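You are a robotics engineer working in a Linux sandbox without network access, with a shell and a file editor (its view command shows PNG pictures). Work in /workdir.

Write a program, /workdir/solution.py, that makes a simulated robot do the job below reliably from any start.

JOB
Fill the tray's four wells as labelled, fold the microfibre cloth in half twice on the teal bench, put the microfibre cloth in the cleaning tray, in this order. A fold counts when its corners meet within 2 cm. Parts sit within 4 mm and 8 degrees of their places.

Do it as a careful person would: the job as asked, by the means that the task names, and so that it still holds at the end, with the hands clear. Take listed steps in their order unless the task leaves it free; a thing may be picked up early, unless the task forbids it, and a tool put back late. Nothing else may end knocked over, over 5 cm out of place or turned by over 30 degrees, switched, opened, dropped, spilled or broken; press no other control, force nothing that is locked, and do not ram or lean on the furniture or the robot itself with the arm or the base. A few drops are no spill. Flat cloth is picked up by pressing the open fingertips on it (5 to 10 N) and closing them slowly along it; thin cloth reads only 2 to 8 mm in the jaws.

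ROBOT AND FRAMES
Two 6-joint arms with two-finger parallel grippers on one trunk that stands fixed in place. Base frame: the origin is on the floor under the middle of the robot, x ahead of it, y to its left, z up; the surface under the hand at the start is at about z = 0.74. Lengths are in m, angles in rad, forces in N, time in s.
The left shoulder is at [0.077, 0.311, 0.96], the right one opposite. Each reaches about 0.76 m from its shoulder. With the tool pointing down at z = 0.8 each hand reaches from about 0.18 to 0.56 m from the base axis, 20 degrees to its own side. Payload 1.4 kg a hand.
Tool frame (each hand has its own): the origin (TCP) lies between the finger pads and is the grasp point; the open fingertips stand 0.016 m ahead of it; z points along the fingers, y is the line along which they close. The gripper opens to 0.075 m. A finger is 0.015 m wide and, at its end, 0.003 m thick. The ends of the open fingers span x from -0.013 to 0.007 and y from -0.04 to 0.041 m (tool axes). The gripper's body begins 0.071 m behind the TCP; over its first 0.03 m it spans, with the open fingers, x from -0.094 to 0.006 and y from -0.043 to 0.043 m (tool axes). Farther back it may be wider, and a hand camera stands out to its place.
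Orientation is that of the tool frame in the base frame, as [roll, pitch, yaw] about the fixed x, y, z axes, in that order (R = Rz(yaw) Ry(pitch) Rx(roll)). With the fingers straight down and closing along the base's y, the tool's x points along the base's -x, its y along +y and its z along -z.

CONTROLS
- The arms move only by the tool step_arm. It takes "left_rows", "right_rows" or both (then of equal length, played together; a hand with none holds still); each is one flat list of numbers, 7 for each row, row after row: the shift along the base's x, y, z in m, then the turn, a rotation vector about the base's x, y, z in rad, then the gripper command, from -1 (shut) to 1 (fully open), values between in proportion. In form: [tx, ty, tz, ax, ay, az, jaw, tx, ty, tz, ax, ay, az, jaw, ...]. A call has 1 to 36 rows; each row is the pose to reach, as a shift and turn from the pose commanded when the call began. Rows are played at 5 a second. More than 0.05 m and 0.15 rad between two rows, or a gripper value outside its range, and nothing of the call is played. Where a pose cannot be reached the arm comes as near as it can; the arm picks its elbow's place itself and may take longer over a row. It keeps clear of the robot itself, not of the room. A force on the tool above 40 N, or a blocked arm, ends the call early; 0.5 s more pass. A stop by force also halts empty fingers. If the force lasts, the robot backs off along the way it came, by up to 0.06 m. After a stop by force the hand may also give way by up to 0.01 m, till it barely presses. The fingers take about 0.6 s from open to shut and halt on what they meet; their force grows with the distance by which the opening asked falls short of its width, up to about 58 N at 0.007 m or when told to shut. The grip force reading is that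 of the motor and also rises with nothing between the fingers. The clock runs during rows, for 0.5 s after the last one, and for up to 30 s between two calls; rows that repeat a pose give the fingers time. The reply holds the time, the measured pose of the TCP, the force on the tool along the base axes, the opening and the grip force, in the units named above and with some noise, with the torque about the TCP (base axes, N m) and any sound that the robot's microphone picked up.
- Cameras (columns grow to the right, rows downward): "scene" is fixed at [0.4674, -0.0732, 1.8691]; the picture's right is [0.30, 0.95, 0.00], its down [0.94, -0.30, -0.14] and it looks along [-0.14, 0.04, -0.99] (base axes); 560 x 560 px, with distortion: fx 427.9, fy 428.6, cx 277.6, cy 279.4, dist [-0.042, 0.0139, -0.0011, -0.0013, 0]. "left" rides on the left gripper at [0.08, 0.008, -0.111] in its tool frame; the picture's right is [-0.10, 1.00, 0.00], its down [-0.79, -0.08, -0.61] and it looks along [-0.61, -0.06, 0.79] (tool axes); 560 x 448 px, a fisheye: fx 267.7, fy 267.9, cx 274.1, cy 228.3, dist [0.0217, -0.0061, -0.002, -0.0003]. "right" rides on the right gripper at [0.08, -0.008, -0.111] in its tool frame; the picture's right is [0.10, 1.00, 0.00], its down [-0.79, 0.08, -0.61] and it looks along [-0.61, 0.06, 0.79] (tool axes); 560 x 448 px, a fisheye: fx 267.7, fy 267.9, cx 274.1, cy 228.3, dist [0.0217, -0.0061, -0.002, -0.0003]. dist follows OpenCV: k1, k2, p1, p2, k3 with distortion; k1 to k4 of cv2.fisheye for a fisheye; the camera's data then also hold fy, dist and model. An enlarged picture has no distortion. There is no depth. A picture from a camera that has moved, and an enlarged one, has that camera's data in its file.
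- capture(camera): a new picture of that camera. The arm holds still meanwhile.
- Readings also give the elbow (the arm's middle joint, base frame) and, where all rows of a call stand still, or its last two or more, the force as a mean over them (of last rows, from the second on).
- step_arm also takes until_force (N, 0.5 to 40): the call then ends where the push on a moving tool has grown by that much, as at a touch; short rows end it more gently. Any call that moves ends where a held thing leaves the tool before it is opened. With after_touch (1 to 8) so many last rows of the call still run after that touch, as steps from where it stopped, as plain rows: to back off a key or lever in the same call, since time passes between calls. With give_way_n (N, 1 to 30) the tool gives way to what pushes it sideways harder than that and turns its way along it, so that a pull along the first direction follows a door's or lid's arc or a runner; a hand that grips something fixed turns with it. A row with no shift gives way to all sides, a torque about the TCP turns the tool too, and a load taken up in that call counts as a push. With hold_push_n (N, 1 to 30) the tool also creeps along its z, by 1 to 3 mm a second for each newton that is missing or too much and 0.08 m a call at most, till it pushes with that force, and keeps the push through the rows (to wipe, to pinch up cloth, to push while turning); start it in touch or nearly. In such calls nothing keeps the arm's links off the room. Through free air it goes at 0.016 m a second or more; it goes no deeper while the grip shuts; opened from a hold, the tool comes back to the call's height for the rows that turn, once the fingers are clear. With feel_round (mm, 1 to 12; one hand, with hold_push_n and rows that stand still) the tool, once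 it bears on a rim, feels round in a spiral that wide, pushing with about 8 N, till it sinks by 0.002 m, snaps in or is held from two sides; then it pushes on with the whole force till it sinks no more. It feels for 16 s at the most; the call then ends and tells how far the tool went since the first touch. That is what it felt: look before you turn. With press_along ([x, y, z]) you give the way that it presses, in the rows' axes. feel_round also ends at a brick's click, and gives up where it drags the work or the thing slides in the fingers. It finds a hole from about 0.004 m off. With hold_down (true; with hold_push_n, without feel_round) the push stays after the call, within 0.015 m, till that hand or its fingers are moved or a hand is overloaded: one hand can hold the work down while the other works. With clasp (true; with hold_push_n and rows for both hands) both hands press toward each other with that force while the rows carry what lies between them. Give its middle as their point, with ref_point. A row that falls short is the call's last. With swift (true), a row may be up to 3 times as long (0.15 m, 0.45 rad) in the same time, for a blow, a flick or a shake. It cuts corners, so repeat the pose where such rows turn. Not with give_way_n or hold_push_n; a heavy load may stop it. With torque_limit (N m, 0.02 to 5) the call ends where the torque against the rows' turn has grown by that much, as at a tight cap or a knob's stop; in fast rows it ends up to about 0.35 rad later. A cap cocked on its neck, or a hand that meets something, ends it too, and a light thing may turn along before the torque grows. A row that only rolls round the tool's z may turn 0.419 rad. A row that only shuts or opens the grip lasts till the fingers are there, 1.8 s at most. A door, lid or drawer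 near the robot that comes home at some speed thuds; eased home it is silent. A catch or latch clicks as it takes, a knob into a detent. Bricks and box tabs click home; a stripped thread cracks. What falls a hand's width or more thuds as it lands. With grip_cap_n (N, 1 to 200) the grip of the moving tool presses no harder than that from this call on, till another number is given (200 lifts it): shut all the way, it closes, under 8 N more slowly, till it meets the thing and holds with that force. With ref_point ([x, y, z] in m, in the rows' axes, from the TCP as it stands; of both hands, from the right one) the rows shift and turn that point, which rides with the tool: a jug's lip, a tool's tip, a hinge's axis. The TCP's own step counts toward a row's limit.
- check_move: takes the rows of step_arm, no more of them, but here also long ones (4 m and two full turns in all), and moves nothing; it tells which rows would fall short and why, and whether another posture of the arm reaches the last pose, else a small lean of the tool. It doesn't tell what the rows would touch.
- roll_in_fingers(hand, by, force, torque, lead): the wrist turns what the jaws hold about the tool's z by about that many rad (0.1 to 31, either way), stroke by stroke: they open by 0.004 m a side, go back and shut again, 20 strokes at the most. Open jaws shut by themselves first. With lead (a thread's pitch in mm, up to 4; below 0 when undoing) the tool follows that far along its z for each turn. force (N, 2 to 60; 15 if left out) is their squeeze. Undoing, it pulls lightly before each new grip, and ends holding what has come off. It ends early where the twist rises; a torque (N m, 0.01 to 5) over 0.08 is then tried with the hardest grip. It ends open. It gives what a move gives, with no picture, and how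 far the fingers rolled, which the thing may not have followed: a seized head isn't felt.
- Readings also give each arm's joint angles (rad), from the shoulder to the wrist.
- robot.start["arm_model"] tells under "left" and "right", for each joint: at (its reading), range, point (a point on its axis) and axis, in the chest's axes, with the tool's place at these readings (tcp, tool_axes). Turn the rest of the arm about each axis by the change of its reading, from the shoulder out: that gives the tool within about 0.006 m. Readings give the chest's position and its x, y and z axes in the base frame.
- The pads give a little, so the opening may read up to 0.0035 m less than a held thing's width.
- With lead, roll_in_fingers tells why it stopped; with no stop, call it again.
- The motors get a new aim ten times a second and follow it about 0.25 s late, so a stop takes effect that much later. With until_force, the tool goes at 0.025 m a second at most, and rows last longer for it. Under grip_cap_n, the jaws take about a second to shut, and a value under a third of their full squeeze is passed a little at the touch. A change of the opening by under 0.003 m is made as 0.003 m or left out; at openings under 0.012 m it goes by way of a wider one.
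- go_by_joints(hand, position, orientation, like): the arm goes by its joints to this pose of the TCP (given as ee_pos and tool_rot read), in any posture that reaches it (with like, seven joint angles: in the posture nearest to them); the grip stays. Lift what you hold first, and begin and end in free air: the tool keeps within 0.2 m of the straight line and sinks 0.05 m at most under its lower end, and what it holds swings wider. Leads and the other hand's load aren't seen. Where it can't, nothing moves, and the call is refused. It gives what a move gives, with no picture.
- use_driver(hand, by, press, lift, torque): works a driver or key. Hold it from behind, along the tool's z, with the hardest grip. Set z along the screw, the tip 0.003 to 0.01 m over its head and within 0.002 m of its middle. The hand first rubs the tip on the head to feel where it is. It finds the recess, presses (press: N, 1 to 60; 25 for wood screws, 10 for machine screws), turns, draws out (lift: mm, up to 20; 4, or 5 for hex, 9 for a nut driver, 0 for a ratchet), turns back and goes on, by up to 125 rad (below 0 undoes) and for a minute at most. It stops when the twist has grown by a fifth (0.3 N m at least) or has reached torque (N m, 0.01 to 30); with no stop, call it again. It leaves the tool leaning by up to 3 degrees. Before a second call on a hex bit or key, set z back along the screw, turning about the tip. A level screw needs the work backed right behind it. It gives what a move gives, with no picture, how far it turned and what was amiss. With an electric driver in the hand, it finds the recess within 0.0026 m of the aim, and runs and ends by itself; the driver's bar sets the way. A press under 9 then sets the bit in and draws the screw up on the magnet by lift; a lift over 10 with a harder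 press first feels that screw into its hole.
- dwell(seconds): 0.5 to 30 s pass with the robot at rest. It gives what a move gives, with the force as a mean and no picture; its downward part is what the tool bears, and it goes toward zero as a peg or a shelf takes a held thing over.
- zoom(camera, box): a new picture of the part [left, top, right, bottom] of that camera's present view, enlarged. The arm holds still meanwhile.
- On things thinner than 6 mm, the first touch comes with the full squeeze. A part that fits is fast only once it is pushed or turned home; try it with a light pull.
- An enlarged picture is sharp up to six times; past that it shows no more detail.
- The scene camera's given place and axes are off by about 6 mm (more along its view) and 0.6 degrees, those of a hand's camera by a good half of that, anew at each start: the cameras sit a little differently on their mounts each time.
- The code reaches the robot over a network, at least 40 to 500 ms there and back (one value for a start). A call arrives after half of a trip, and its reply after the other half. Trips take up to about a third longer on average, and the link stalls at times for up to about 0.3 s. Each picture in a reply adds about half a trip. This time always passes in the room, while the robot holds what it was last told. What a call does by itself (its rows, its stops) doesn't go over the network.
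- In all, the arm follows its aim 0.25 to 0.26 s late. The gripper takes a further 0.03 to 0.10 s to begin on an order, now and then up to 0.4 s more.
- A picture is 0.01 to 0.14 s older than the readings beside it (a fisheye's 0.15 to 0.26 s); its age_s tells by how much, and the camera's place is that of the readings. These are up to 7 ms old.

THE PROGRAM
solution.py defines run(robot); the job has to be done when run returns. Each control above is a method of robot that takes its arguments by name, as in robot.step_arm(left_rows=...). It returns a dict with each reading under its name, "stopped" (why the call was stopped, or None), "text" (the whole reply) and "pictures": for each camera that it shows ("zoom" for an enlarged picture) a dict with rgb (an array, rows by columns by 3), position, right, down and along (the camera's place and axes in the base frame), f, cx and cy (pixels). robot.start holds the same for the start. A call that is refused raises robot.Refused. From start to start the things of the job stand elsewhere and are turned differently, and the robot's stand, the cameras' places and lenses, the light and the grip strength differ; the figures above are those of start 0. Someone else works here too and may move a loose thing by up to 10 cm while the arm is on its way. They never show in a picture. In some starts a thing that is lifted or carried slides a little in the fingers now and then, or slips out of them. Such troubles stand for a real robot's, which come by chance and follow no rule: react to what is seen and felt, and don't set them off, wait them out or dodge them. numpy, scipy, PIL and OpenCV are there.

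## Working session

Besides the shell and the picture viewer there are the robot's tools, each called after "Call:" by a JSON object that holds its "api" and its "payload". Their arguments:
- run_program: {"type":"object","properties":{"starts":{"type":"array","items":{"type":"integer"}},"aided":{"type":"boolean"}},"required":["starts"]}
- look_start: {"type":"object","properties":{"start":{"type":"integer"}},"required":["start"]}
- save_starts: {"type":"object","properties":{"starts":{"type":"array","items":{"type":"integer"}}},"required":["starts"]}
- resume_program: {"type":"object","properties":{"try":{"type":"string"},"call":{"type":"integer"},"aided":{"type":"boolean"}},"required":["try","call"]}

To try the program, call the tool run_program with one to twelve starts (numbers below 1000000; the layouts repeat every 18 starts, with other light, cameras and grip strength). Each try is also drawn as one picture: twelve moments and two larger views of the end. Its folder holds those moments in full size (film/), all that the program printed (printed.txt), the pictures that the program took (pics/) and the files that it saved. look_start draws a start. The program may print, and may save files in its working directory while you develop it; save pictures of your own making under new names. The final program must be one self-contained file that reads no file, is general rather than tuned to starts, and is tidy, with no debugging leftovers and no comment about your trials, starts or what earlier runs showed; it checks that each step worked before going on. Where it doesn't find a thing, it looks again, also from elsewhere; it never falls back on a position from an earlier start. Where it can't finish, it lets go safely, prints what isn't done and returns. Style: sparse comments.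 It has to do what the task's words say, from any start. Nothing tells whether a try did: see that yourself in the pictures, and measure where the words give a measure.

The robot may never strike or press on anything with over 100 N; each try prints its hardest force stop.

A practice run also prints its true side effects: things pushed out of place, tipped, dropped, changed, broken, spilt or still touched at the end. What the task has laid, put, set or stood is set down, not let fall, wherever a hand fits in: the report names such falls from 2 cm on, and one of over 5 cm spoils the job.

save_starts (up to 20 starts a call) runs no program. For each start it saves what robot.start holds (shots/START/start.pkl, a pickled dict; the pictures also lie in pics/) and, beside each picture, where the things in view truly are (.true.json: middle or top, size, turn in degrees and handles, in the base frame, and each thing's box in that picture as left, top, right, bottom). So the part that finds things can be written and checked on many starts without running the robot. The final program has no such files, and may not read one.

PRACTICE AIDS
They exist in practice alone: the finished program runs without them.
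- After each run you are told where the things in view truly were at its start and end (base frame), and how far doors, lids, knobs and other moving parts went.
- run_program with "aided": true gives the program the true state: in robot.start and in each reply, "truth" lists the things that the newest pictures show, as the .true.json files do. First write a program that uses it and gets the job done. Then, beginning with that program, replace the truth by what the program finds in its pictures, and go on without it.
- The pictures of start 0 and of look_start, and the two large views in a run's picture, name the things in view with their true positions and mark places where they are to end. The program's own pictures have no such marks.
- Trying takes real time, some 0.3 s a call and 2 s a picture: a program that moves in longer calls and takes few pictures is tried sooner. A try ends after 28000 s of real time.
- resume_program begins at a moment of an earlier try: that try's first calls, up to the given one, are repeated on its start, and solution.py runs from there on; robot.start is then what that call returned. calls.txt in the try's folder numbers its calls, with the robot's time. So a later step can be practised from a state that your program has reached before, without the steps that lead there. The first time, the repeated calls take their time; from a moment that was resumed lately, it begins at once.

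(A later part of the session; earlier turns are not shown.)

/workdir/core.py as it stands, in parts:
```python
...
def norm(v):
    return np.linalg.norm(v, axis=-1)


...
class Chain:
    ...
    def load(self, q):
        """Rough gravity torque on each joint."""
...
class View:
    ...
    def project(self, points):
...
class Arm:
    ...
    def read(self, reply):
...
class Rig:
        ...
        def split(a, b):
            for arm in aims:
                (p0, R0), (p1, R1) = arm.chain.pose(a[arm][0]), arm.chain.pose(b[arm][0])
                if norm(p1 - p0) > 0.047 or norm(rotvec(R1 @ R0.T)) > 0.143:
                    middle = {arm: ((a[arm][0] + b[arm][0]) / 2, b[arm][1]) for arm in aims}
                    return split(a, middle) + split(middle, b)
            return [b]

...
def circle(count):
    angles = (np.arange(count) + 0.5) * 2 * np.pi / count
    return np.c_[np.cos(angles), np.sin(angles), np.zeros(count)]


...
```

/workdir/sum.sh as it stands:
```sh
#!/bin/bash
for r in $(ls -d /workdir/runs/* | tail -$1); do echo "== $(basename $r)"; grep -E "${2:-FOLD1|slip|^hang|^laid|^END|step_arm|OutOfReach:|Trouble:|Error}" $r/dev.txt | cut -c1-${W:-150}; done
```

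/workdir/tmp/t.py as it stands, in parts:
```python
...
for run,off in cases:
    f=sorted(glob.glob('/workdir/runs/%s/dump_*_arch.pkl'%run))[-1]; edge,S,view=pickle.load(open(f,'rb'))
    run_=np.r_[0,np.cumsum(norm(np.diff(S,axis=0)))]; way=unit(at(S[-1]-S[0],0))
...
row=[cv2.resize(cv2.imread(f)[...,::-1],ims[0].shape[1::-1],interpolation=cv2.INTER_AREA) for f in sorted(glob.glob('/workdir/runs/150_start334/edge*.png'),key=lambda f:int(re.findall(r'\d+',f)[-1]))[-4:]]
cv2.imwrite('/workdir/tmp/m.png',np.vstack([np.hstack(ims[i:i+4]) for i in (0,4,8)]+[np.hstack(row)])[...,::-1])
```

Call:
{"api": "run_program", "payload": {"starts": [340,341,342,343,344,345,346,348,350,351,352,354], "aided": true}}

```text
start 340: the program ran to its end; ended at 631 s after 304 calls; force stops 0; side effects: ct blower on the floor; ct swabs on the floor; ct bottle on the floor; ct brush on the floor; ct blower was dropped, not set down; ct bottle was dropped, not set down; picture: runs/155_start340/film.png
truly, at the start (base frame, m): air blower middle [0.402, 0.338, 0.792], turned -3.0 degrees; screen cleaner middle [0.625, 0.379, 0.794], turned -124.0 degrees; dust brush middle [0.343, 0.364, 0.781], turned 30.0 degrees; swab tube middle [0.423, 0.247, 0.779], turned -54.0 degrees; microfibre cloth middle [0.442, 0.031, 0.742], its own corners [[0.259, 0.158, 0.741], [0.312, -0.15, 0.741], [0.625, -0.093, 0.741], [0.571, 0.208, 0.741]], 99% lying open; teal bench top [0.598, -0.275, 0.74], turned -90.0 degrees; tray top [0.413, -0.265, 0.744], turned -90.0 degrees; cleaning tray middle [0.45, -0.265, 0.754], turned -90.0 degrees
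truly, at the end (base frame, m): air blower middle [0.319, 1.059, 0.021], turned -29.0 degrees; screen cleaner middle [0.657, 0.758, 0.018], turned 5.0 degrees; dust brush middle [0.706, 1.04, 0.013], turned -26.0 degrees; swab tube middle [0.488, 0.785, 0.009], turned -178.0 degrees; microfibre cloth middle [0.416, -0.162, 0.757], its own corners [[0.299, -0.162, 0.763], [0.446, -0.01, 0.745], [0.401, -0.032, 0.741], [0.403, -0.272, 0.745]], 36% lying open; teal bench top [0.598, -0.275, 0.74], turned -90.0 degrees; tray top [0.413, -0.265, 0.744], turned -90.0 degrees; bridge bar middle [0.314, -0.665, 0.745], turned -90.0 degrees; white phone middle [0.383, -0.54, 0.745], turned -90.0 degrees; thumb nut middle [0.37, -0.665, 0.747], turned 0.0 degrees; thumb nut middle [0.428, -0.665, 0.747], turned 0.0 degrees; pressure plate middle [0.383, -0.79, 0.748], turned -90.0 degrees

start 341: the program ran to its end; ended at 308 s after 152 calls; force stops 0; side effects: ct blower on the floor; ct bottle on the floor; ct cloth is still touched; ct bottle was dropped, not set down; ct blower was dropped, not set down; picture: runs/155_start341/film.png
truly, at the start (base frame, m): air blower middle [0.561, 0.263, 0.792], turned 15.0 degrees; screen cleaner middle [0.4, 0.379, 0.794], turned -144.0 degrees; dust brush middle [0.323, 0.4, 0.781], turned 180.0 degrees; swab tube middle [0.275, 0.219, 0.779], turned -91.0 degrees; microfibre cloth middle [0.494, 0.062, 0.742], its own corners [[0.336, 0.22, 0.741], [0.333, -0.093, 0.741], [0.652, -0.092, 0.741], [0.652, 0.213, 0.741]], 98% lying open; teal bench top [0.598, -0.275, 0.74], turned -90.0 degrees; tray top [0.413, -0.265, 0.744], turned -90.0 degrees; cleaning tray middle [0.45, -0.265, 0.754],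 turned -90.0 degrees
truly, at the end (base frame, m): air blower middle [0.478, 0.987, 0.021], turned -60.0 degrees; dust brush middle [0.33, 0.468, 0.752], turned -176.0 degrees; swab tube middle [0.275, 0.219, 0.779], turned -91.0 degrees; microfibre cloth middle [0.474, 0.054, 0.75], its own corners [[0.363, 0.144, 0.741], [0.609, 0.03, 0.741], [0.607, 0.023, 0.743], [0.369, 0.132, 0.743]], 36% lying open; teal bench top [0.598, -0.275, 0.74], turned -90.0 degrees; tray top [0.413, -0.265, 0.744], turned -90.0 degrees; cleaning tray middle [0.45, -0.265, 0.754], turned -90.0 degrees

start 342: the program ran to its end; ended at 183 s after 100 calls; force stops 0; side effects: ct blower on the floor; ct bottle on the floor; ct cloth is still touched; ct bottle was dropped, not set down; ct blower was dropped, not set down; picture: runs/155_start342/film.png
truly, at the start (base frame, m): air blower middle [0.46, 0.302, 0.792], turned -76.0 degrees; screen cleaner middle [0.413, 0.219, 0.794], turned 173.0 degrees; dust brush middle [0.685, 0.184, 0.781], turned -142.0 degrees; swab tube middle [0.502, 0.137, 0.779], turned -75.0 degrees; microfibre cloth middle [0.491, -0.045, 0.742], its own corners [[0.299, 0.068, 0.741], [0.374, -0.235, 0.741], [0.683, -0.155, 0.741], [0.607, 0.14, 0.741]], 99% lying open; teal bench top [0.598, -0.375, 0.74], turned -90.0 degrees; tray top [0.413, -0.365, 0.744], turned -90.0 degrees; cleaning tray middle [0.45, -0.365, 0.754], turned -90.0 degrees
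truly, at the end (base frame, m): air blower middle [0.39, 1.006, 0.021], turned 170.0 degrees; dust brush middle [0.685, 0.184, 0.781], turned -142.0 degrees; swab tube middle [0.621, 0.319, 0.749], turned -146.0 degrees; microfibre cloth middle [0.456, 0.028, 0.748], its own corners [[0.352, 0.116, 0.741], [0.595, 0.018, 0.741], [0.594, 0.018, 0.743], [0.355, 0.113, 0.743]], 33% lying open; teal bench top [0.598, -0.375, 0.74], turned -90.0 degrees; tray top [0.413, -0.365, 0.744], turned -90.0 degrees; cleaning tray middle [0.45, -0.365, 0.754], turned -90.0 degrees

start 343: the program ran to its end; ended at 359 s after 187 calls; force stops 0; side effects: ct blower on the floor; ct bottle on the floor; ct brush on the floor; ct cloth is still touched; ct bottle was dropped, not set down; ct blower was dropped, not set down; picture: runs/155_start343/film.png
truly, at the start (base frame, m): air blower middle [0.397, 0.367, 0.792], turned -165.0 degrees; screen cleaner middle [0.509, 0.387, 0.794], turned -177.0 degrees; dust brush middle [0.598, 0.407, 0.781], turned 33.0 degrees; swab tube middle [0.481, 0.241, 0.779], turned -53.0 degrees; microfibre cloth middle [0.521, 0.056, 0.742], its own corners [[0.339, 0.185, 0.741], [0.389, -0.124, 0.741], [0.703, -0.069, 0.741], [0.652, 0.231, 0.741]], 99% lying open; teal bench top [0.598, -0.275, 0.74], turned -90.0 degrees; tray top [0.413, -0.265, 0.744], turned -90.0 degrees; cleaning tray middle [0.45, -0.265, 0.754], turned -90.0 degrees
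truly, at the end (base frame, m): air blower middle [0.415, 1.005, 0.052], turned 178.0 degrees; dust brush middle [0.548, 1.015, 0.013], turned 7.0 degrees; swab tube middle [0.493, 0.351, 0.749], turned 10.0 degrees; microfibre cloth middle [0.387, 0.083, 0.745], its own corners [[0.468, 0.152, 0.743], [0.468, 0.15, 0.745], [0.472, 0.144, 0.746], [0.462, 0.148, 0.741]], 23% lying open; teal bench top [0.598, -0.275, 0.74], turned -90.0 degrees; tray top [0.413, -0.265, 0.744], turned -90.0 degrees; cleaning tray middle [0.45, -0.265, 0.754], turned -90.0 degrees

start 344: the program ran to its end; ended at 270 s after 145 calls; force stops 1, the hardest at 40 N; side effects: ct blower on the floor; picture: runs/155_start344/film.png
truly, at the start (base frame, m): air blower middle [0.344, 0.215, 0.792], turned -28.0 degrees; screen cleaner middle [0.293, 0.291, 0.794], turned 150.0 degrees; dust brush middle [0.243, 0.389, 0.781], turned -7.0 degrees; swab tube middle [0.242, 0.263, 0.779], turned -93.0 degrees; microfibre cloth middle [0.389, 0.001, 0.742], its own corners [[0.207, 0.129, 0.741], [0.257, -0.179, 0.741], [0.571, -0.124, 0.741], [0.519, 0.177, 0.741]], 99% lying open; teal bench top [0.498, -0.325, 0.74], turned -90.0 degrees; tray top [0.313, -0.315, 0.744], turned -90.0 degrees; cleaning tray middle [0.35, -0.315, 0.754], turned -90.0 degrees
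truly, at the end (base frame, m): screen cleaner middle [0.293, 0.291, 0.794], turned 150.0 degrees; dust brush middle [0.243, 0.389, 0.781], turned -7.0 degrees; swab tube middle [0.242, 0.263, 0.779], turned -93.0 degrees; microfibre cloth middle [0.446, -0.004, 0.757], its own corners [[0.415, 0.074, 0.741], [0.557, 0.008, 0.741], [0.572, -0.015, 0.741], [0.454, 0.072, 0.741]], 22% lying open; teal bench top [0.498, -0.325, 0.74], turned -90.0 degrees; tray top [0.313, -0.315, 0.744], turned -90.0 degrees; cleaning tray middle [0.35, -0.315, 0.754], turned -90.0 degrees

start 345: the program ran to its end; ended at 355 s after 173 calls; force stops 0; side effects: ct blower on the floor; ct bottle on the floor; ct brush on the floor; ct blower was dropped, not set down; ct bottle was dropped, not set down; picture: runs/155_start345/film.png
truly, at the start (base frame, m): air blower middle [0.483, 0.302, 0.792], turned 117.0 degrees; screen cleaner middle [0.521, 0.185, 0.794], turned -165.0 degrees; dust brush middle [0.583, 0.19, 0.781], turned -5.0 degrees; swab tube middle [0.464, 0.189, 0.779], turned -64.0 degrees; microfibre cloth middle [0.541, -0.017, 0.742], its own corners [[0.358, 0.111, 0.741], [0.41, -0.198, 0.741], [0.724, -0.141, 0.741], [0.67, 0.159, 0.741]], 99% lying open; teal bench top [0.648, -0.325, 0.74], turned -90.0 degrees; tray top [0.463, -0.315, 0.744], turned -90.0 degrees; cleaning tray middle [0.5, -0.315, 0.754], turned -90.0 degrees
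truly, at the end (base frame, m): swab tube middle [0.312, 0.175, 0.749], turned -164.0 degrees; microfibre cloth middle [0.46, 0.019, 0.75], its own corners [[0.35, 0.085, 0.741], [0.575, -0.015, 0.741], [0.575, -0.016, 0.742], [0.353, 0.084, 0.743]], 29% lying open; teal bench top [0.648, -0.325, 0.74], turned -90.0 degrees; tray top [0.463, -0.315, 0.744], turned -90.0 degrees; cleaning tray middle [0.5, -0.315, 0.754], turned -90.0 degrees

start 346: the program ran to its end; ended at 278 s after 141 calls; force stops 0; side effects: ct cloth is still touched; picture: runs/155_start346/film.png
truly, at the start (base frame, m): air blower middle [0.396, 0.413, 0.792], turned -144.0 degrees; screen cleaner middle [0.246, 0.412, 0.794], turned 70.0 degrees; dust brush middle [0.322, 0.306, 0.781], turned 153.0 degrees; swab tube middle [0.263, 0.275, 0.779], turned -58.0 degrees; microfibre cloth middle [0.447, 0.114, 0.742], its own corners [[0.288, 0.27, 0.741], [0.288, -0.043, 0.741], [0.607, -0.039, 0.741], [0.604, 0.266, 0.741]], 98% lying open; teal bench top [0.498, -0.225, 0.74], turned -90.0 degrees; tray top [0.313, -0.215, 0.744], turned -90.0 degrees; cleaning tray middle [0.35, -0.215, 0.754], turned -90.0 degrees
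truly, at the end (base frame, m): air blower middle [0.394, 0.506, 0.792], turned -151.0 degrees; screen cleaner middle [0.246, 0.412, 0.794], turned 70.0 degrees; dust brush middle [0.36, 0.447, 0.753], turned 132.0 degrees; swab tube middle [0.263, 0.275, 0.779], turned -58.0 degrees; microfibre cloth middle [0.461, 0.072, 0.75], its own corners [[0.359, 0.144, 0.741], [0.585, 0.038, 0.741], [0.582, 0.034, 0.742], [0.362, 0.142, 0.743]], 29% lying open; teal bench top [0.498, -0.225, 0.74], turned -90.0 degrees; tray top [0.313, -0.215, 0.744], turned -90.0 degrees; cleaning tray middle [0.35, -0.215, 0.754], turned -90.0 degrees

start 348: the program ran to its end; ended at 499 s after 220 calls; force stops 0; side effects: ct blower on the floor; ct swabs on the floor; ct bottle on the floor; ct bottle was dropped, not set down; ct blower was dropped, not set down; picture: runs/155_start348/film.png
truly, at the start (base frame, m): air blower middle [0.38, 0.306, 0.792], turned -129.0 degrees; screen cleaner middle [0.459, 0.304, 0.794], turned 128.0 degrees; dust brush middle [0.71, 0.327, 0.781], turned -9.0 degrees; swab tube middle [0.42, 0.187, 0.779], turned -81.0 degrees; microfibre cloth middle [0.552, 0.0, 0.742], its own corners [[0.376, 0.137, 0.741], [0.412, -0.174, 0.741], [0.728, -0.134, 0.741], [0.69, 0.169, 0.741]], 99% lying open; teal bench top [0.648, -0.325, 0.74], turned -90.0 degrees; tray top [0.463, -0.315, 0.744], turned -90.0 degrees; cleaning tray middle [0.5, -0.315, 0.754], turned -90.0 degrees
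truly, at the end (base frame, m): air blower middle [0.289, 1.296, 0.021], turned 18.0 degrees; dust brush middle [0.71, 0.327, 0.781], turned -9.0 degrees; microfibre cloth middle [0.47, -0.305, 0.749], its own corners [[0.405, -0.216, 0.763], [0.372, -0.27, 0.745], [0.371, -0.263, 0.747], [0.428, -0.216, 0.759]], 28% lying open; teal bench top [0.648, -0.325, 0.74], turned -90.0 degrees; tray top [0.463, -0.315, 0.744], turned -90.0 degrees; bridge bar middle [0.364, -0.715, 0.745], turned -90.0 degrees; white phone middle [0.433, -0.59, 0.745], turned -90.0 degrees; thumb nut middle [0.42, -0.715, 0.747], turned 0.0 degrees; thumb nut middle [0.478, -0.715, 0.747], turned 0.0 degrees

start 350: the program ran to its end; ended at 306 s after 146 calls; force stops 0; side effects: ct bottle on the floor; picture: runs/155_start350/film.png
truly, at the start (base frame, m): air blower middle [0.382, 0.44, 0.792], turned 157.0 degrees; screen cleaner middle [0.41, 0.37, 0.794], turned 46.0 degrees; dust brush middle [0.308, 0.456, 0.781], turned 148.0 degrees; swab tube middle [0.241, 0.297, 0.779], turned -90.0 degrees; microfibre cloth middle [0.428, 0.105, 0.742], its own corners [[0.246, 0.233, 0.741], [0.296, -0.075, 0.741], [0.61, -0.02, 0.741], [0.558, 0.281, 0.741]], 99% lying open; teal bench top [0.498, -0.225, 0.74], turned -90.0 degrees; tray top [0.313, -0.215, 0.744], turned -90.0 degrees; cleaning tray middle [0.35, -0.215, 0.754], turned -90.0 degrees
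truly, at the end (base frame, m): air blower middle [0.372, 0.493, 0.792], turned -150.0 degrees; dust brush middle [0.308, 0.456, 0.781], turned 148.0 degrees; swab tube middle [0.241, 0.297, 0.779], turned -90.0 degrees; microfibre cloth middle [0.322, -0.19, 0.749], its own corners [[0.249, -0.116, 0.755], [0.253, -0.114, 0.766], [0.238, -0.126, 0.752], [0.258, -0.116, 0.75]], 25% lying open; teal bench top [0.498, -0.225, 0.74], turned -90.0 degrees; tray top [0.313, -0.215, 0.744], turned -90.0 degrees; bridge bar middle [0.214, -0.615, 0.745], turned -90.0 degrees; thumb nut middle [0.27, -0.615, 0.747], turned 0.0 degrees; white phone middle [0.283, -0.49, 0.745], turned -90.0 degrees; thumb nut middle [0.328, -0.615, 0.747], turned 0.0 degrees; pressure plate middle [0.283, -0.74, 0.748], turned -90.0 degrees; green pad middle [0.423, -0.45, 0.744], turned 0.0 degrees; red pad middle [0.423, -0.78, 0.744], turned 0.0 degrees

start 351: the program ran to its end; ended at 369 s after 210 calls; force stops 1, the hardest at 40 N; side effects: ct blower on the floor; ct bottle on the floor; picture: runs/155_start351/film.png
truly, at the start (base frame, m): air blower middle [0.417, 0.229, 0.792], turned 77.0 degrees; screen cleaner middle [0.47, 0.336, 0.794], turned 44.0 degrees; dust brush middle [0.492, 0.4, 0.781], turned -166.0 degrees; swab tube middle [0.318, 0.214, 0.779], turned -98.0 degrees; microfibre cloth middle [0.496, 0.052, 0.742], its own corners [[0.309, 0.174, 0.741], [0.371, -0.133, 0.741], [0.683, -0.066, 0.741], [0.62, 0.232, 0.741]], 99% lying open; teal bench top [0.598, -0.275, 0.74], turned -90.0 degrees; tray top [0.413, -0.265, 0.744], turned -90.0 degrees; cleaning tray middle [0.45, -0.265, 0.754], turned -90.0 degrees
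truly, at the end (base frame, m): dust brush middle [0.488, 0.44, 0.753], turned -174.0 degrees; swab tube middle [0.326, 0.259, 0.749], turned 0.0 degrees; microfibre cloth middle [0.473, 0.046, 0.761], its own corners [[0.393, 0.121, 0.741], [0.569, 0.014, 0.741], [0.562, -0.014, 0.741], [0.396, 0.118, 0.743]], 21% lying open; teal bench top [0.598, -0.275, 0.74], turned -90.0 degrees; tray top [0.413, -0.265, 0.744], turned -90.0 degrees; cleaning tray middle [0.45, -0.265, 0.754], turned -90.0 degrees

start 352: the program ran to its end; ended at 186 s after 93 calls; force stops 0; side effects: ct bottle on the floor; ct brush on the floor; ct cloth is still touched; picture: runs/155_start352/film.png
truly, at the start (base frame, m): air blower middle [0.205, 0.399, 0.792], turned -126.0 degrees; screen cleaner middle [0.426, 0.351, 0.794], turned -79.0 degrees; dust brush middle [0.328, 0.337, 0.781], turned 8.0 degrees; swab tube middle [0.248, 0.232, 0.779], turned -112.0 degrees; microfibre cloth middle [0.441, 0.057, 0.742], its own corners [[0.249, 0.17, 0.741], [0.324, -0.133, 0.741], [0.633, -0.053, 0.741], [0.557, 0.242, 0.741]], 99% lying open; teal bench top [0.498, -0.275, 0.74], turned -90.0 degrees; tray top [0.313, -0.265, 0.744], turned -90.0 degrees; cleaning tray middle [0.35, -0.265, 0.754], turned -90.0 degrees
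truly, at the end (base frame, m): air blower middle [0.205, 0.399, 0.792], turned -126.0 degrees; swab tube middle [0.248, 0.232, 0.779], turned -112.0 degrees; microfibre cloth middle [0.452, 0.062, 0.748], its own corners [[0.352, 0.159, 0.741], [0.595, 0.05, 0.741], [0.59, 0.051, 0.743], [0.355, 0.157, 0.743]], 34% lying open; teal bench top [0.498, -0.275, 0.74], turned -90.0 degrees; tray top [0.313, -0.265, 0.744], turned -90.0 degrees; cleaning tray middle [0.35, -0.265, 0.754], turned -90.0 degrees

start 354: the program ran to its end; ended at 331 s after 155 calls; force stops 0; side effects: ct bottle on the floor; ct brush on the floor; picture: runs/155_start354/film.png
truly, at the start (base frame, m): air blower middle [0.65, 0.352, 0.792], turned -174.0 degrees; screen cleaner middle [0.367, 0.382, 0.794], turned -34.0 degrees; dust brush middle [0.416, 0.292, 0.781], turned 70.0 degrees; swab tube middle [0.402, 0.221, 0.779], turned -109.0 degrees; microfibre cloth middle [0.565, 0.003, 0.742], its own corners [[0.384, 0.132, 0.741], [0.432, -0.176, 0.741], [0.746, -0.123, 0.741], [0.696, 0.178, 0.741]], 99% lying open; teal bench top [0.648, -0.325, 0.74], turned -90.0 degrees; tray top [0.463, -0.315, 0.744], turned -90.0 degrees; cleaning tray middle [0.5, -0.315, 0.754], turned -90.0 degrees
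truly, at the end (base frame, m): air blower middle [0.65, 0.352, 0.792], turned -174.0 degrees; screen cleaner middle [0.297, 0.702, 0.018], turned 39.0 degrees; dust brush middle [0.954, 1.033, 0.013], turned -60.0 degrees; swab tube middle [0.312, 0.226, 0.749], turned -19.0 degrees; microfibre cloth middle [0.46, -0.309, 0.748], its own corners [[0.394, -0.226, 0.747], [0.391, -0.228, 0.748], [0.37, -0.258, 0.745], [0.385, -0.241, 0.745]], 25% lying open; teal bench top [0.648, -0.325, 0.74], turned -90.0 degrees; tray top [0.463, -0.315, 0.744], turned -90.0 degrees; bridge bar middle [0.364, -0.715, 0.745], turned -90.0 degrees; white phone middle [0.433, -0.59, 0.745], turned -90.0 degrees; thumb nut middle [0.42, -0.715, 0.747], turned 0.0 degrees
```

```bash
cd /workdir; W=150 ./sum.sh 12 "^STRIP|^level|^AGAIN|^pleat|^END|^turned o|^took|^TRAY o|Error|Trouble:|Reach:|out of reach|force on" | sed 's/ mid \[.*//'
```

```text
== 155_start340
STRIP [471.  76.] [140. 315.  68.  45.] True max 319 pairs  4  2 along [-1  1  2 -2] across [ 160 -158 -159  156] up [1 1 3 3]
level 77 true [-78. -79. 105. 107.] seen [-78.  107.5] off 11.8 M [-64.5 101.3] hands -7.5 open 2.6
AGAIN the clamp is not on the middle of the open edge
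pleat [468.  56.] [138. 178.  64.  25.] False max 199 pairs  2  6 along [ 1  2 -3  0] across [  99 -100  -97   98] up [1 1 3 3]
   [113 step_arm t=258.1] ['right hand out of reach, approached as far as the arm can: row 24 (row 24: the arm would meet the other arm; short by 0.02
   [116 step_arm t=260.1] ['left hand out of reach, approached as far as the arm can: row 1 (row 1: the arm would meet the other arm; short by 0.006 m
   [117 step_arm t=261.2] ['left hand out of reach, approached as far as the arm can: row 1 (row 1: the arm would meet the other arm; short by 0.012 m
   [119 step_arm t=262.8] ['right hand out of reach, approached as far as the arm can: row 1 (row 1: the arm would meet the other arm; short by 0.012 
pleat [468.  56.] [138. 178.  64.  25.] False max 199 pairs  2  6 along [ 1  2 -3  0] across [  99 -100  -97   98] up [1 1 3 3]
   [125 step_arm t=282.6] ['right hand out of reach, approached as far as the arm can: row 24 (row 24: the arm would meet the other arm; short by 0.02
   [128 step_arm t=284.9] ['left hand out of reach, approached as far as the arm can: row 2 (row 2: the arm would meet the other arm; short by 0.011 m
   [129 step_arm t=285.9] ['left hand out of reach, approached as far as the arm can: row 1 (row 1: the arm would meet the other arm; short by 0.008 m
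   [131 step_arm t=287.4] ['left hand out of reach, approached as far as the arm can: row 1 (row 1: the arm would meet the other arm; short by 0.014 m
   [132 step_arm t=288.5] ['left hand out of reach, approached as far as the arm can: row 1 (row 1: the arm would meet the other arm; short by 0.006 m
   [133 step_arm t=290.8] ['left hand out of reach, approached as far as the arm can: row 7 (row 7: the arm would meet the other arm; short by 0.008 m
pleat [468.  56.] [138. 178.  64.  25.] False max 199 pairs  2  6 along [ 1  2 -3  0] across [  99 -100  -97   98] up [1 1 3 3]
   [148 step_arm t=332.5] ['left hand out of reach, approached as far as the arm can: row 33 (row 33: joint 4 at its end (1 is at the shoulder); short
level 55 true [-62. -68. 114. 117.] seen [-67.1  82.3] off 4.6 M [-53.7  78.4] hands -36.2 open 2.2
AGAIN the clamp is not on the middle of the open edge
pleat [463.  64.] [155. 105.  83.  20.] False max 205 pairs  5  2 along [ 77 -77 -77  78] across [ 69 -67 -67  65] up [1 1 3 3]
   [179 step_arm t=389.1] ['left hand out of reach, approached as far as the arm can: row 23 (row 23: the arm would meet the other arm; short by 0.009
   [182 step_arm t=391.1] ['left hand out of reach, approached as far as the arm can: row 1 (row 1: the arm would meet the other arm; short by 0.02 m 
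   [183 step_arm t=392.1] ['left hand out of reach, approached as far as the arm can: row 1 (row 1: the arm would meet the other arm; short by 0.011 m
   [185 step_arm t=393.7] ['left hand out of reach, approached as far as the arm can: row 1 (row 1: the arm would meet the other arm; short by 0.012 m
   [186 step_arm t=394.8] ['right hand out of reach, approached as far as the arm can: row 1 (row 1: the arm would meet the other arm; short by 0.023 
pleat [463.  64.] [155. 105.  83.  20.] False max 205 pairs  5  2 along [ 77 -77 -77  78] across [ 69 -67 -67  64] up [1 1 3 3]
   [192 step_arm t=412.8] ['right hand out of reach, approached as far as the arm can: row 24 (row 24: the arm would meet the other arm; short by 0.03
   [195 step_arm t=414.9] ['left hand out of reach, approached as far as the arm can: row 1 (row 1: the arm would meet the other arm; short by 0.022 m
   [196 step_arm t=415.8] ['left hand out of reach, approached as far as the arm can: row 1 (row 1: the arm would meet the other arm; short by 0.012 m
   [199 step_arm t=419.1] ['right hand out of reach, approached as far as the arm can: row 2 (row 2: the arm would meet the other arm; short by 0.003 
   [200 step_arm t=420.3] ['right hand out of reach, approached as far as the arm can: row 1 (row 1: the arm would meet the other arm; short by 0.012 
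pleat [463.  64.] [155. 105.  83.  20.] False max 205 pairs  5  2 along [ 77 -77 -77  78] across [ 69 -67 -67  64] up [1 1 3 3]
AGAIN the open edge does not rise
pleat [449.  57.] [188.  74.  79.  20.] False max 207 pairs  5 21 along [ 79 -70 -91  81] across [ 60 -56 -59  55] up [1 1 1 2]
   [238 step_arm t=511.4] ['left hand out of reach, approached as far as the arm can: row 23 (row 23: the arm would meet the other arm; short by 0.012
   [241 step_arm t=513.5] ['left hand out of reach, approached as far as the arm can: row 1 (row 1: the arm would meet the other arm; short by 0.019 m
   [242 step_arm t=514.5] ['left hand out of reach, approached as far as the arm can: row 1 (row 1: the arm would meet the other arm; short by 0.009 m
   [245 step_arm t=517.5] ['right hand out of reach, approached as far as the arm can: row 2 (row 2: the arm would meet the other arm; short by 0.007 
pleat [450.  56.] [186.  75.  78.  20.] False max 207 pairs  5 21 along [ 79 -69 -90  81] across [ 61 -57 -60  56] up [1 1 1 2]
   [250 step_arm t=533.5] ['left hand out of reach, approached as far as the arm can: row 23 (row 23: the arm would meet the other arm; short by 0.014
   [253 step_arm t=535.5] ['left hand out of reach, approached as far as the arm can: row 1 (row 1: the arm would meet the other arm; short by 0.02 m 
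   [254 step_arm t=536.4] ['left hand out of reach, approached as far as the arm can: row 1 (row 1: the arm would meet the other arm; short by 0.012 m
   [256 step_arm t=538.0] ['left hand out of reach, approached as far as the arm can: row 1 (row 1: the arm would meet the other arm; short by 0.025 m
   [257 step_arm t=539.1] ['left hand out of reach, approached as far as the arm can: row 1 (row 1: the arm would meet the other arm; short by 0.012 m
pleat [449.  57.] [188.  73.  79.  20.] False max 207 pairs  5 21 along [ 80 -70 -91  81] across [ 60 -56 -59  55] up [1 1 1 2]
END [449.  57.] [ 72. 190.  -1.  20.] False max 207 pairs  5 21 along [-45  43  42 -40] across [  89  -79 -100   90] up [1 1 1 2]
turned open 74.1 hd 172 max 238 pairs  3 34 along [ 50 -54 -48  52] across [ 101  -82 -116   98] up [1 1 1 3]
took 1.8 max 239 pairs 14 34 along [-61  56  53 -48] across [ -94   81  115 -102] up [1 1 1 1]
TRAY open 27.7 hd 123 max 265 pairs 152 50 along [ -55  116   88 -149] across [ 81 -43  -1 -37] up [23  5  1  5]
== 155_start341
   [47 step_arm t=69.6] ["left hand out of reach, approached as far as the arm can: row 4 (row 4: the arm would meet the robot's body; short by 0.017 
STRIP [476.  78.] [138. 306.  66.  45.] True max 319 pairs 14 14 along [ 14 -13  -1   0] across [ 159 -153 -161  156] up [1 1 2 3]
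   [85 step_arm t=186.3] ['left hand out of reach, approached as far as the arm can: row 32 (row 32: joint 4 at its end (1 is at the shoulder); short 
level 52 true [-134. -142.  131.  130.] seen [-141.7  131.1] off -8.3 M [-125.3   95.3] hands -0.7 open 2.6
AGAIN the clamp is not on the middle of the open edge
pleat [461.  53.] [142. 242.  63.  37.] False max 280 pairs 14  3 along [ 8 -2 -3 -3] across [ 142 -136 -139  133] up [1 1 2 3]
   [113 step_arm t=234.7] ['left hand out of reach, approached as far as the arm can: row 3 (row 3: the arm would meet the other arm; short by 0.009 m
   [114 step_arm t=235.5] ['left hand out of reach, approached as far as the arm can: row 1 (row 1: the arm would meet the other arm; short by 0.009 m
   [116 step_arm t=236.6] ['right hand out of reach, approached as far as the arm can: row 1 (row 1: the arm would meet the other arm; short by 0.011 
pleat [461.  53.] [142. 242.  63.  37.] False max 280 pairs 14  3 along [ 8 -2 -3 -3] across [ 142 -136 -139  133] up [1 1 2 3]
   [123 step_arm t=255.8] ['left hand out of reach, approached as far as the arm can: row 24 (row 24: the arm would meet the other arm; short by 0.006
   [126 step_arm t=257.3] ['right hand out of reach, approached as far as the arm can: row 1 (row 1: the arm would meet the other arm; short by 0.031 
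   [127 step_arm t=258.2] ['left hand out of reach, approached as far as the arm can: row 1 (row 1: the arm would meet the other arm; short by 0.006 m
   [129 step_arm t=259.6] ['left hand out of reach, approached as far as the arm can: row 3 (row 3: the arm would meet the other arm; short by 0.009 m
pleat [461.  52.] [143. 242.  63.  37.] False max 280 pairs 14  3 along [ 8 -2 -3 -3] across [ 142 -136 -139  133] up [1 1 2 3]
AGAIN the fingers missed the cloth
   [151 step_arm t=305.6] ['left hand out of reach, approached as far as the arm can: row 1 (row 1: joint 4 at its end (1 is at the shoulder); short b
core.OutOfReach: the left hand cannot reach [0.51 0.2  0.81]
== 155_start342
   [66 step_arm t=123.0] ['left hand out of reach, approached as far as the arm can: row 1 (row 1: the arm would meet the other arm; short by 0.013 m 
STRIP [471.  48.] [141. 312.  68.  45.] True max 318 pairs  4  3 along [ 0  1  2 -3] across [ 159 -158 -159  158] up [1 1 3 3]
AGAIN the open edge does not rise
core.OutOfReach: the left hand cannot reach [0.53 0.22 0.86]
== 155_start343
STRIP [470.  77.] [138. 318.  67.  45.] True max 319 pairs  4  3 along [-2  2  2 -3] across [ 160 -157 -159  156] up [1 1 3 3]
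level 64 true [-127. -130.  135.  133.] seen [-129.2  135.6] off 0.2 M [-98.7  94. ] hands -2.7 open 2.5
AGAIN the clamp is not on the middle of the open edge
pleat [459.  53.] [137. 239.  66.  35.] False max 273 pairs  4  2 along [ 0  1  0 -1] across [ 138 -135 -136  133] up [1 1 2 3]
   [118 step_arm t=234.9] ['left hand out of reach, approached as far as the arm can: row 24 (row 24: the arm would meet the other arm; short by 0.009
   [121 step_arm t=236.0] ['right hand out of reach, approached as far as the arm can: row 1 (row 1: the arm would meet the other arm; short by 0.025 
   [122 step_arm t=236.8] ['left hand out of reach, approached as far as the arm can: row 1 (row 1: the arm would meet the other arm; short by 0.01 m 
   [124 step_arm t=238.1] ['left hand out of reach, approached as far as the arm can: row 3 (row 3: the arm would meet the other arm; short by 0.009 m
pleat [459.  53.] [137. 239.  66.  35.] False max 273 pairs  4  2 along [ 0  1  0 -1] across [ 138 -135 -136  133] up [1 1 2 3]
   [130 step_arm t=255.8] ['right hand out of reach, approached as far as the arm can: row 24 (row 24: the arm would meet the other arm; short by 0.00
   [133 step_arm t=256.9] ['right hand out of reach, approached as far as the arm can: row 1 (row 1: the arm would meet the other arm; short by 0.02 m
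   [134 step_arm t=257.7] ['left hand out of reach, approached as far as the arm can: row 1 (row 1: the arm would meet the other arm; short by 0.009 m
   [136 step_arm t=258.9] ['left hand out of reach, approached as far as the arm can: row 2 (row 2: the arm would meet the other arm; short by 0.005 m
pleat [459.  53.] [137. 239.  66.  35.] False max 273 pairs  4  2 along [ 0  1  0 -1] across [ 138 -135 -136  133] up [1 1 2 3]
level 68 true [-112. -115.  118.  119.] seen [-114.6  120.7] off 0.1 M [-69.   47.7] hands -1.3 open 2.5
END [376.  78.] [156. 138.  -4.  22.] True max 11 pairs  8  7 along [ 1  0  5 -6] across [ 4  2 -4 -1] up [3 5 6 1]
core.Trouble: the cloth is no longer where it was
== 155_start344
   [38 step_arm t=46.2] ['stopped in row 5 (left hand): the force on the tool passed its limit at 40 N (the readings are from after the stop); the com
STRIP [472.  43.] [140. 315.  69.  45.] True max 318 pairs  4  2 along [-1  3  2 -4] across [ 159 -157 -159  157] up [1 1 3 3]
level 71 true [-60. -51. 101.  96.] seen [-60.1 102.5] off 18.2 M [-69.3  49.9] hands -12.2 open 2.5
AGAIN the clamp is not on the middle of the open edge
pleat [457. -13.] [154. 143.  59.  21.] False max 173 pairs 39 21 along [-14   7   2   5] across [ 90 -62 -83  55] up [1 1 1 1]
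   [108 step_arm t=201.7] ['left hand out of reach, approached as far as the arm can: row 22 (row 22: the arm would meet the other arm; short by 0.007
   [111 step_arm t=202.7] ['left hand out of reach, approached as far as the arm can: row 1 (row 1: the arm would meet the other arm; short by 0.023 m
   [112 step_arm t=203.5] ['left hand out of reach, approached as far as the arm can: row 1 (row 1: the arm would meet the other arm; short by 0.029 m
   [115 step_arm t=205.4] ['left hand out of reach, approached as far as the arm can: row 1 (row 1: the arm would meet the other arm; short by 0.011 m
pleat [457. -13.] [154. 143.  59.  21.] False max 173 pairs 39 21 along [-14   7   2   5] across [ 90 -62 -83  55] up [1 1 1 1]
   [121 step_arm t=220.1] ['left hand out of reach, approached as far as the arm can: row 22 (row 22: the arm would meet the other arm; short by 0.009
   [124 step_arm t=221.2] ['left hand out of reach, approached as far as the arm can: row 1 (row 1: the arm would meet the other arm; short by 0.02 m 
   [125 step_arm t=222.0] ['left hand out of reach, approached as far as the arm can: row 1 (row 1: the arm would meet the other arm; short by 0.025 m
pleat [457. -13.] [154. 143.  59.  21.] False max 173 pairs 39 21 along [-14   7   2   5] across [ 90 -62 -83  55] up [1 1 1 1]
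AGAIN the fingers missed the cloth
core.OutOfReach: the left hand cannot reach [0.53 0.16 0.86]
== 155_start345
STRIP [471.  45.] [139. 318.  67.  45.] True max 318 pairs  3  2 along [-1  1  3 -3] across [ 159 -158 -159  158] up [1 1 3 3]
level 62 true [-127. -130.  118.  118.] seen [-128.8  119.4] off -7.7 M [-114.4   71.4] hands 2.1 open 2.9
AGAIN the clamp is not on the middle of the open edge
pleat [448.  16.] [134. 205.  70.  31.] False max 250 pairs  4  2 along [ 1 -1  0  0] across [ 126 -124 -125  123] up [1 1 3 3]
   [121 step_arm t=258.3] ['left hand out of reach, approached as far as the arm can: row 23 (row 23: the arm would meet the other arm; short by 0.013
   [124 step_arm t=259.9] ['right hand out of reach, approached as far as the arm can: row 1 (row 1: the arm would meet the other arm; short by 0.031 
   [125 step_arm t=260.7] ['left hand out of reach, approached as far as the arm can: row 1 (row 1: the arm would meet the other arm; short by 0.013 m
   [127 step_arm t=261.9] ['left hand out of reach, approached as far as the arm can: row 1 (row 1: the arm would meet the other arm; short by 0.01 m 
pleat [449.  16.] [134. 205.  70.  31.] False max 250 pairs  4  2 along [ 1 -1  0  0] across [ 126 -124 -125  123] up [1 1 3 3]
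   [133 step_arm t=280.3] ['left hand out of reach, approached as far as the arm can: row 23 (row 23: the arm would meet the other arm; short by 0.016
   [136 step_arm t=281.9] ['right hand out of reach, approached as far as the arm can: row 1 (row 1: the arm would meet the other arm; short by 0.028 
   [137 step_arm t=282.7] ['left hand out of reach, approached as far as the arm can: row 1 (row 1: the arm would meet the other arm; short by 0.013 m
   [139 step_arm t=284.1] ['right hand out of reach, approached as far as the arm can: row 1 (row 1: the arm would meet the other arm; short by 0.026 
pleat [449.  16.] [134. 205.  70.  31.] False max 250 pairs  4  2 along [ 1 -1  0  0] across [ 126 -124 -125  123] up [1 1 3 3]
AGAIN the fingers missed the cloth
pleat [454.  32.] [136. 185.  99.  28.] False max 246 pairs  3  1 along [ 68 -67 -68  67] across [ 103 -102 -102  101] up [1 1 2 3]
   [167 step_arm t=350.9] ['left hand out of reach, approached as far as the arm can: row 22 (row 22: the arm would meet the other arm; short by 0.022
   [170 step_arm t=352.4] ['left hand out of reach, approached as far as the arm can: row 1 (row 1: the arm would meet the other arm; short by 0.023 m
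   [171 step_arm t=353.3] ['left hand out of reach, approached as far as the arm can: row 1 (row 1: the arm would meet the other arm; short by 0.03 m 
   [173 step_arm t=354.7] ['left hand out of reach, approached as far as the arm can: row 2 (row 2: the arm would meet the other arm; short by 0.007 m
core.OutOfReach: the right hand cannot reach [0.58 0.07 0.85]
== 155_start346
STRIP [474.  83.] [140. 315.  67.  45.] True max 319 pairs  4  2 along [-1  2  2 -3] across [ 160 -157 -159  156] up [1 1 2 3]
level 63 true [-121. -125.  141.  139.] seen [-123.7  141.2] off 5.7 M [-88.3  83.1] hands -6.4 open 2.9
AGAIN the clamp is not on the middle of the open edge
pleat [458.  56.] [132. 216.  64.  33.] False max 266 pairs  4  2 along [ 0  1  0 -1] across [ 133 -131 -133  130] up [1 1 2 3]
   [102 step_arm t=207.8] ['left hand out of reach, approached as far as the arm can: row 23 (row 23: the arm would meet the other arm; short by 0.012
   [105 step_arm t=209.4] ['right hand out of reach, approached as far as the arm can: row 1 (row 1: the arm would meet the other arm; short by 0.031 
   [106 step_arm t=210.3] ['left hand out of reach, approached as far as the arm can: row 1 (row 1: the arm would meet the other arm; short by 0.007 m
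   [109 step_arm t=212.5] ['right hand out of reach, approached as far as the arm can: row 1 (row 1: the arm would meet the other arm; short by 0.005 
pleat [458.  56.] [132. 216.  64.  33.] False max 266 pairs  4  2 along [0 1 0 0] across [ 133 -131 -133  130] up [1 1 2 3]
   [115 step_arm t=229.5] ['left hand out of reach, approached as far as the arm can: row 23 (row 23: the arm would meet the other arm; short by 0.011
   [118 step_arm t=231.1] ['right hand out of reach, approached as far as the arm can: row 1 (row 1: the arm would meet the other arm; short by 0.033 
   [119 step_arm t=232.0] ['left hand out of reach, approached as far as the arm can: row 1 (row 1: the arm would meet the other arm; short by 0.014 m
   [121 step_arm t=233.3] ['left hand out of reach, approached as far as the arm can: row 1 (row 1: the arm would meet the other arm; short by 0.014 m
   [122 step_arm t=234.5] ['left hand out of reach, approached as far as the arm can: row 1 (row 1: the arm would meet the other arm; short by 0.009 m
pleat [458.  56.] [132. 216.  64.  33.] False max 266 pairs  4  2 along [0 1 0 0] across [ 133 -131 -133  130] up [1 1 2 3]
AGAIN the fingers missed the cloth
core.OutOfReach: the left hand cannot reach [0.52 0.21 0.85]
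== 155_start348
STRIP [471.  48.] [137. 318.  67.  45.] True max 318 pairs  3  2 along [-1  2  2 -2] across [ 159 -157 -159  157] up [1 1 3 3]
level 69 true [-120. -122.  143.  140.] seen [-121.6  143. ] off 7.7 M [-98.9 100.4] hands -8.0 open 2.7
AGAIN the clamp is not on the middle of the open edge
pleat [465.  23.] [140. 239.  65.  34.] True max 263 pairs  5  3 along [ 1  0  0 -1] across [ 132 -128 -131  127] up [1 1 3 3]
   [115 step_arm t=277.7] ['left hand out of reach, approached as far as the arm can: row 23 (row 23: the arm would meet the other arm; short by 0.014
   [118 step_arm t=280.0] ['right hand out of reach, approached as far as the arm can: row 1 (row 1: the arm would meet the other arm; short by 0.033 
   [119 step_arm t=281.1] ['right hand out of reach, approached as far as the arm can: row 1 (row 1: the arm would meet the other arm; short by 0.018 
pleat [465.  23.] [140. 239.  65.  34.] True max 263 pairs  5  3 along [ 1  0  0 -1] across [ 132 -128 -131  127] up [1 1 3 3]
   [130 step_arm t=305.5] ['right hand out of reach, approached as far as the arm can: row 3 (row 3: the arm would meet the other arm; short by 0.008 
   [131 step_arm t=306.6] ['left hand out of reach, approached as far as the arm can: row 1 (row 1: the arm would meet the other arm; short by 0.007 m
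   [133 step_arm t=308.3] ['right hand out of reach, approached as far as the arm can: row 1 (row 1: the arm would meet the other arm; short by 0.01 m
pleat [465.  23.] [140. 239.  65.  34.] True max 263 pairs  5  3 along [ 1  0  0 -1] across [ 132 -128 -131  127] up [1 1 3 3]
level 60 true [-60. -69.  77.  73.] seen [-63.5  76.3] off 3.4 M [-66.3  67.6] hands -34.8 open 2.7
END [356.  69.] [157. 148. -17.  26.] False max 99 pairs 30 13 along [ 39 -44 -31  36] across [ -8  21  25 -38] up [3 1 1 1]
turned open 74.1 hd 145 max 99 pairs 30 10 along [ 36 -36 -25  25] across [-18  32  33 -47] up [3 1 1 1]
took 4.7 max 94 pairs 28 10 along [  9 -22 -24  37] across [ 36 -40 -30  34] up [3 1 2 1]
TRAY open 28.5 hd 140 max 79 pairs 23  7 along [ 23 -25 -18  20] across [-14  26  26 -37] up [23  5  7 19]
== 155_start350
STRIP [474.  82.] [141. 313.  67.  45.] True max 317 pairs  4  2 along [ 0  2  3 -4] across [ 159 -157 -159  157] up [1 1 3 3]
level 62 true [-131. -134.  133.  133.] seen [-132.9  134. ] off -2.5 M [-87.5  78.7] hands -0.9 open 2.6
END [402.  79.] [157. 142.   8.  24.] True max 12 pairs 10  7 along [-2  5  1 -4] across [ 3 -1  4 -7] up [2 2 5 1]
turned open 74.2 hd 124 max 24 pairs  8 24 along [  2   9 -11   0] across [ 0 -4 11 -8] up [2 3 5 1]
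took 2.0 max 22 pairs  9 22 along [  0   3 -11   8] across [ 1  9 -9 -1] up [2 3 5 1]
TRAY open 27.7 hd 135 max 23 pairs 10 23 along [ 2  4 -7  1] across [ 0 -4 12 -9] up [15 26 12 10]
== 155_start351
   [40 step_arm t=44.2] ['stopped in row 4 (left hand): the force on the tool passed its limit at 40 N (the readings are from after the stop); the com
STRIP [475.  76.] [142. 314.  67.  46.] True max 318 pairs  3  4 along [-2  0  3 -2] across [ 159 -157 -159  157] up [1 1 3 3]
level 69 true [-115. -117.  139.  140.] seen [-116.3  140.3] off 9.0 M [-109.9  103.5] hands -9.1 open 2.2
AGAIN the clamp is not on the middle of the open edge
pleat [473.  53.] [139. 226.  66.  33.] False max 259 pairs  3  2 along [-1  0  2 -1] across [ 130 -129 -129  127] up [1 1 3 3]
   [140 step_arm t=253.7] ['right hand out of reach, approached as far as the arm can: row 3 (row 3: the arm would meet the other arm; short by 0.004 
   [141 step_arm t=254.6] ['left hand out of reach, approached as far as the arm can: row 1 (row 1: the arm would meet the other arm; short by 0.004 m
   [143 step_arm t=255.5] ['left hand out of reach, approached as far as the arm can: row 1 (row 1: the arm would meet the other arm; short by 0.011 m
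pleat [473.  53.] [139. 226.  66.  33.] False max 259 pairs  3  2 along [-1  0  2 -1] across [ 130 -129 -129  127] up [1 1 3 3]
   [150 step_arm t=274.5] ['left hand out of reach, approached as far as the arm can: row 23 (row 23: the arm would meet the other arm; short by 0.01 
   [153 step_arm t=275.6] ['right hand out of reach, approached as far as the arm can: row 1 (row 1: the arm would meet the other arm; short by 0.025 
   [156 step_arm t=278.8] ['left hand out of reach, approached as far as the arm can: row 6 (row 6: the arm would meet the other arm; short by 0.004 m
pleat [473.  53.] [139. 226.  66.  33.] False max 259 pairs  3  2 along [-1  0  2 -1] across [ 130 -129 -129  127] up [1 1 3 3]
AGAIN the fingers missed the open edge
pleat [479.  49.] [ 93. 157.  77.  20.] False max 216 pairs  4 28 along [ 40 -24 -53  37] across [ 99 -97 -97  95] up [1 1 1 3]
   [204 step_arm t=366.0] ['left hand out of reach, approached as far as the arm can: row 22 (row 22: the arm would meet the other arm; short by 0.006
   [207 step_arm t=367.1] ['left hand out of reach, approached as far as the arm can: row 1 (row 1: the arm would meet the other arm; short by 0.02 m 
   [208 step_arm t=367.8] ['left hand out of reach, approached as far as the arm can: row 1 (row 1: the arm would meet the other arm; short by 0.019 m
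core.OutOfReach: the right hand cannot reach [0.59 0.03 0.87]
== 155_start352
STRIP [473.  77.] [140. 315.  67.  46.] True max 318 pairs  3  3 along [-1  1  2 -2] across [ 159 -156 -159  157] up [1 1 3 3]
AGAIN the open edge does not rise
core.OutOfReach: the left hand cannot reach [0.53 0.23 0.83]
== 155_start354
STRIP [473.  46.] [140. 317.  67.  45.] True max 319 pairs  4  2 along [ 0  1  1 -2] across [ 160 -157 -159  157] up [1 1 3 3]
level 66 true [-122. -124.  136.  134.] seen [-123.5  136.6] off 3.6 M [-95.9 102.4] hands -4.0 open 2.4
END [405.  70.] [159. 141.  10.  23.] True max 25 pairs 25  3 along [  7   3   5 -15] across [-5 -3  0  8] up [1 2 4 1]
turned open 74.2 hd 90 max 25 pairs 25  6 along [  8   5   1 -14] across [-6 -3  1  8] up [1 3 5 1]
took 7.4 max 28 pairs 20 24 along [ 8  5 -9 -3] across [ 11   8 -12  -7] up [1 3 6 1]
TRAY open 28.3 hd 136 max 40 pairs 17 36 along [ 11  10 -18  -3] across [-10  -7  17   0] up [7 8 5 5]
```

```bash
cd /workdir; for r in runs/155_*; do echo -n "$(basename $r | cut -c10-) "; awk '/^arch/{a=$0} /^level|^AGAIN/{print a; if(/^level/){for(i=1;i<=NF;i++) if($i=="off") print "      off",$(i+1)}; exit}' $r/dev.txt | tr '\n' ' ' | tr -s ' ' | cut -c1-130; echo; done; cat > prof.py <<'E'
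import sys,glob,pickle,re,cv2,numpy as np
from core import *
ims=[]
for r in sorted(glob.glob('runs/%s_*'%sys.argv[1])):
    txt=open(r+'/dev.txt').read(); first=re.split(r'\nlevel|\nAGAIN',txt)[0]; n=first.count('\narch')
    fs=sorted(glob.glob(r+'/dump_*_arch.pkl'),key=lambda f:int(f.split('dump_')[1].split('_')[0]))
    if not n: continue
    edge,out,view=pickle.load(open(fs[n-1],'rb')); im=view.rgb.copy()
    run=np.r_[0,np.cumsum(norm(np.diff(out,axis=0)))]; m=out[np.searchsorted(run,run[-1]/2)]
    for u in view.project(out)[::4]: cv2.circle(im,tuple(int(k) for k in u),1,(255,0,0),-1)
    cv2.circle(im,tuple(int(k) for k in view.project(m[None])[0]),5,(255,255,255),2)
    off=re.search(r'off (\S+)',txt); cv2.putText(im,r[-3:]+' '+(off.group(1) if off else ''),(5,30),0,1,(255,255,255),2)
    ims.append(cv2.resize(im,(380,int(380*im.shape[0]/im.shape[1])))[:300])
H=max(i.shape[0] for i in ims); ims=[np.pad(i,((0,H-i.shape[0]),(0,0),(0,0))) for i in ims]
while len(ims)%4: ims.append(ims[0]*0)
cv2.imwrite('tmp/m.png',np.vstack([np.hstack(ims[i:i+4]) for i in range(0,len(ims),4)])[...,::-1])
E
python prof.py 155
```

```text
340 arch 0.08 length 314 sep 224 middle 1.9 58 apex -4 67 clear 11 max 226 pairs 3 7 off 11.8 

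341 arch 0.06 length 312 sep 274 middle 6.7 26 apex 9 33 clear 23 max 276 pairs 16 3 off -8.3 

342 arch 0.08 length 232 sep 196 middle 2.1 -4 apex -38 10 clear -4 max 259 pairs 4 2 

343 arch 0.05 length 319 sep 281 middle -0.5 32 apex 0 32 clear 16 max 283 pairs 4 2 off 0.2 

344 arch 0.08 length 358 sep 240 middle -4.3 31 apex 6 32 clear 28 max 240 pairs 3 1 off 18.2 

345 arch 0.06 length 309 sep 267 middle 0.1 22 apex 6 30 clear 17 max 270 pairs 4 2 off -7.7 

346 arch 0.06 length 323 sep 279 middle -2.9 27 apex 2 27 clear 18 max 280 pairs 4 3 off 5.7 

348 arch 0.05 length 320 sep 275 middle 0.2 37 apex 0 37 clear 16 max 277 pairs 4 2 off 7.7 

350 arch 0.06 length 317 sep 284 middle -0.9 22 apex 7 23 clear 20 max 285 pairs 4 2 off -2.5 

351 arch 0.05 length 323 sep 269 middle -8.0 39 apex -10 48 clear 17 max 271 pairs 3 2 off 9.0 

352 arch 0.08 length 590 sep 264 middle -36.3 4 apex 31 40 clear -3 max 266 pairs 4 6 

354 arch 0.05 length 320 sep 274 middle 1.0 41 apex 0 41 clear 23 max 276 pairs 3 2 off 3.6 
```

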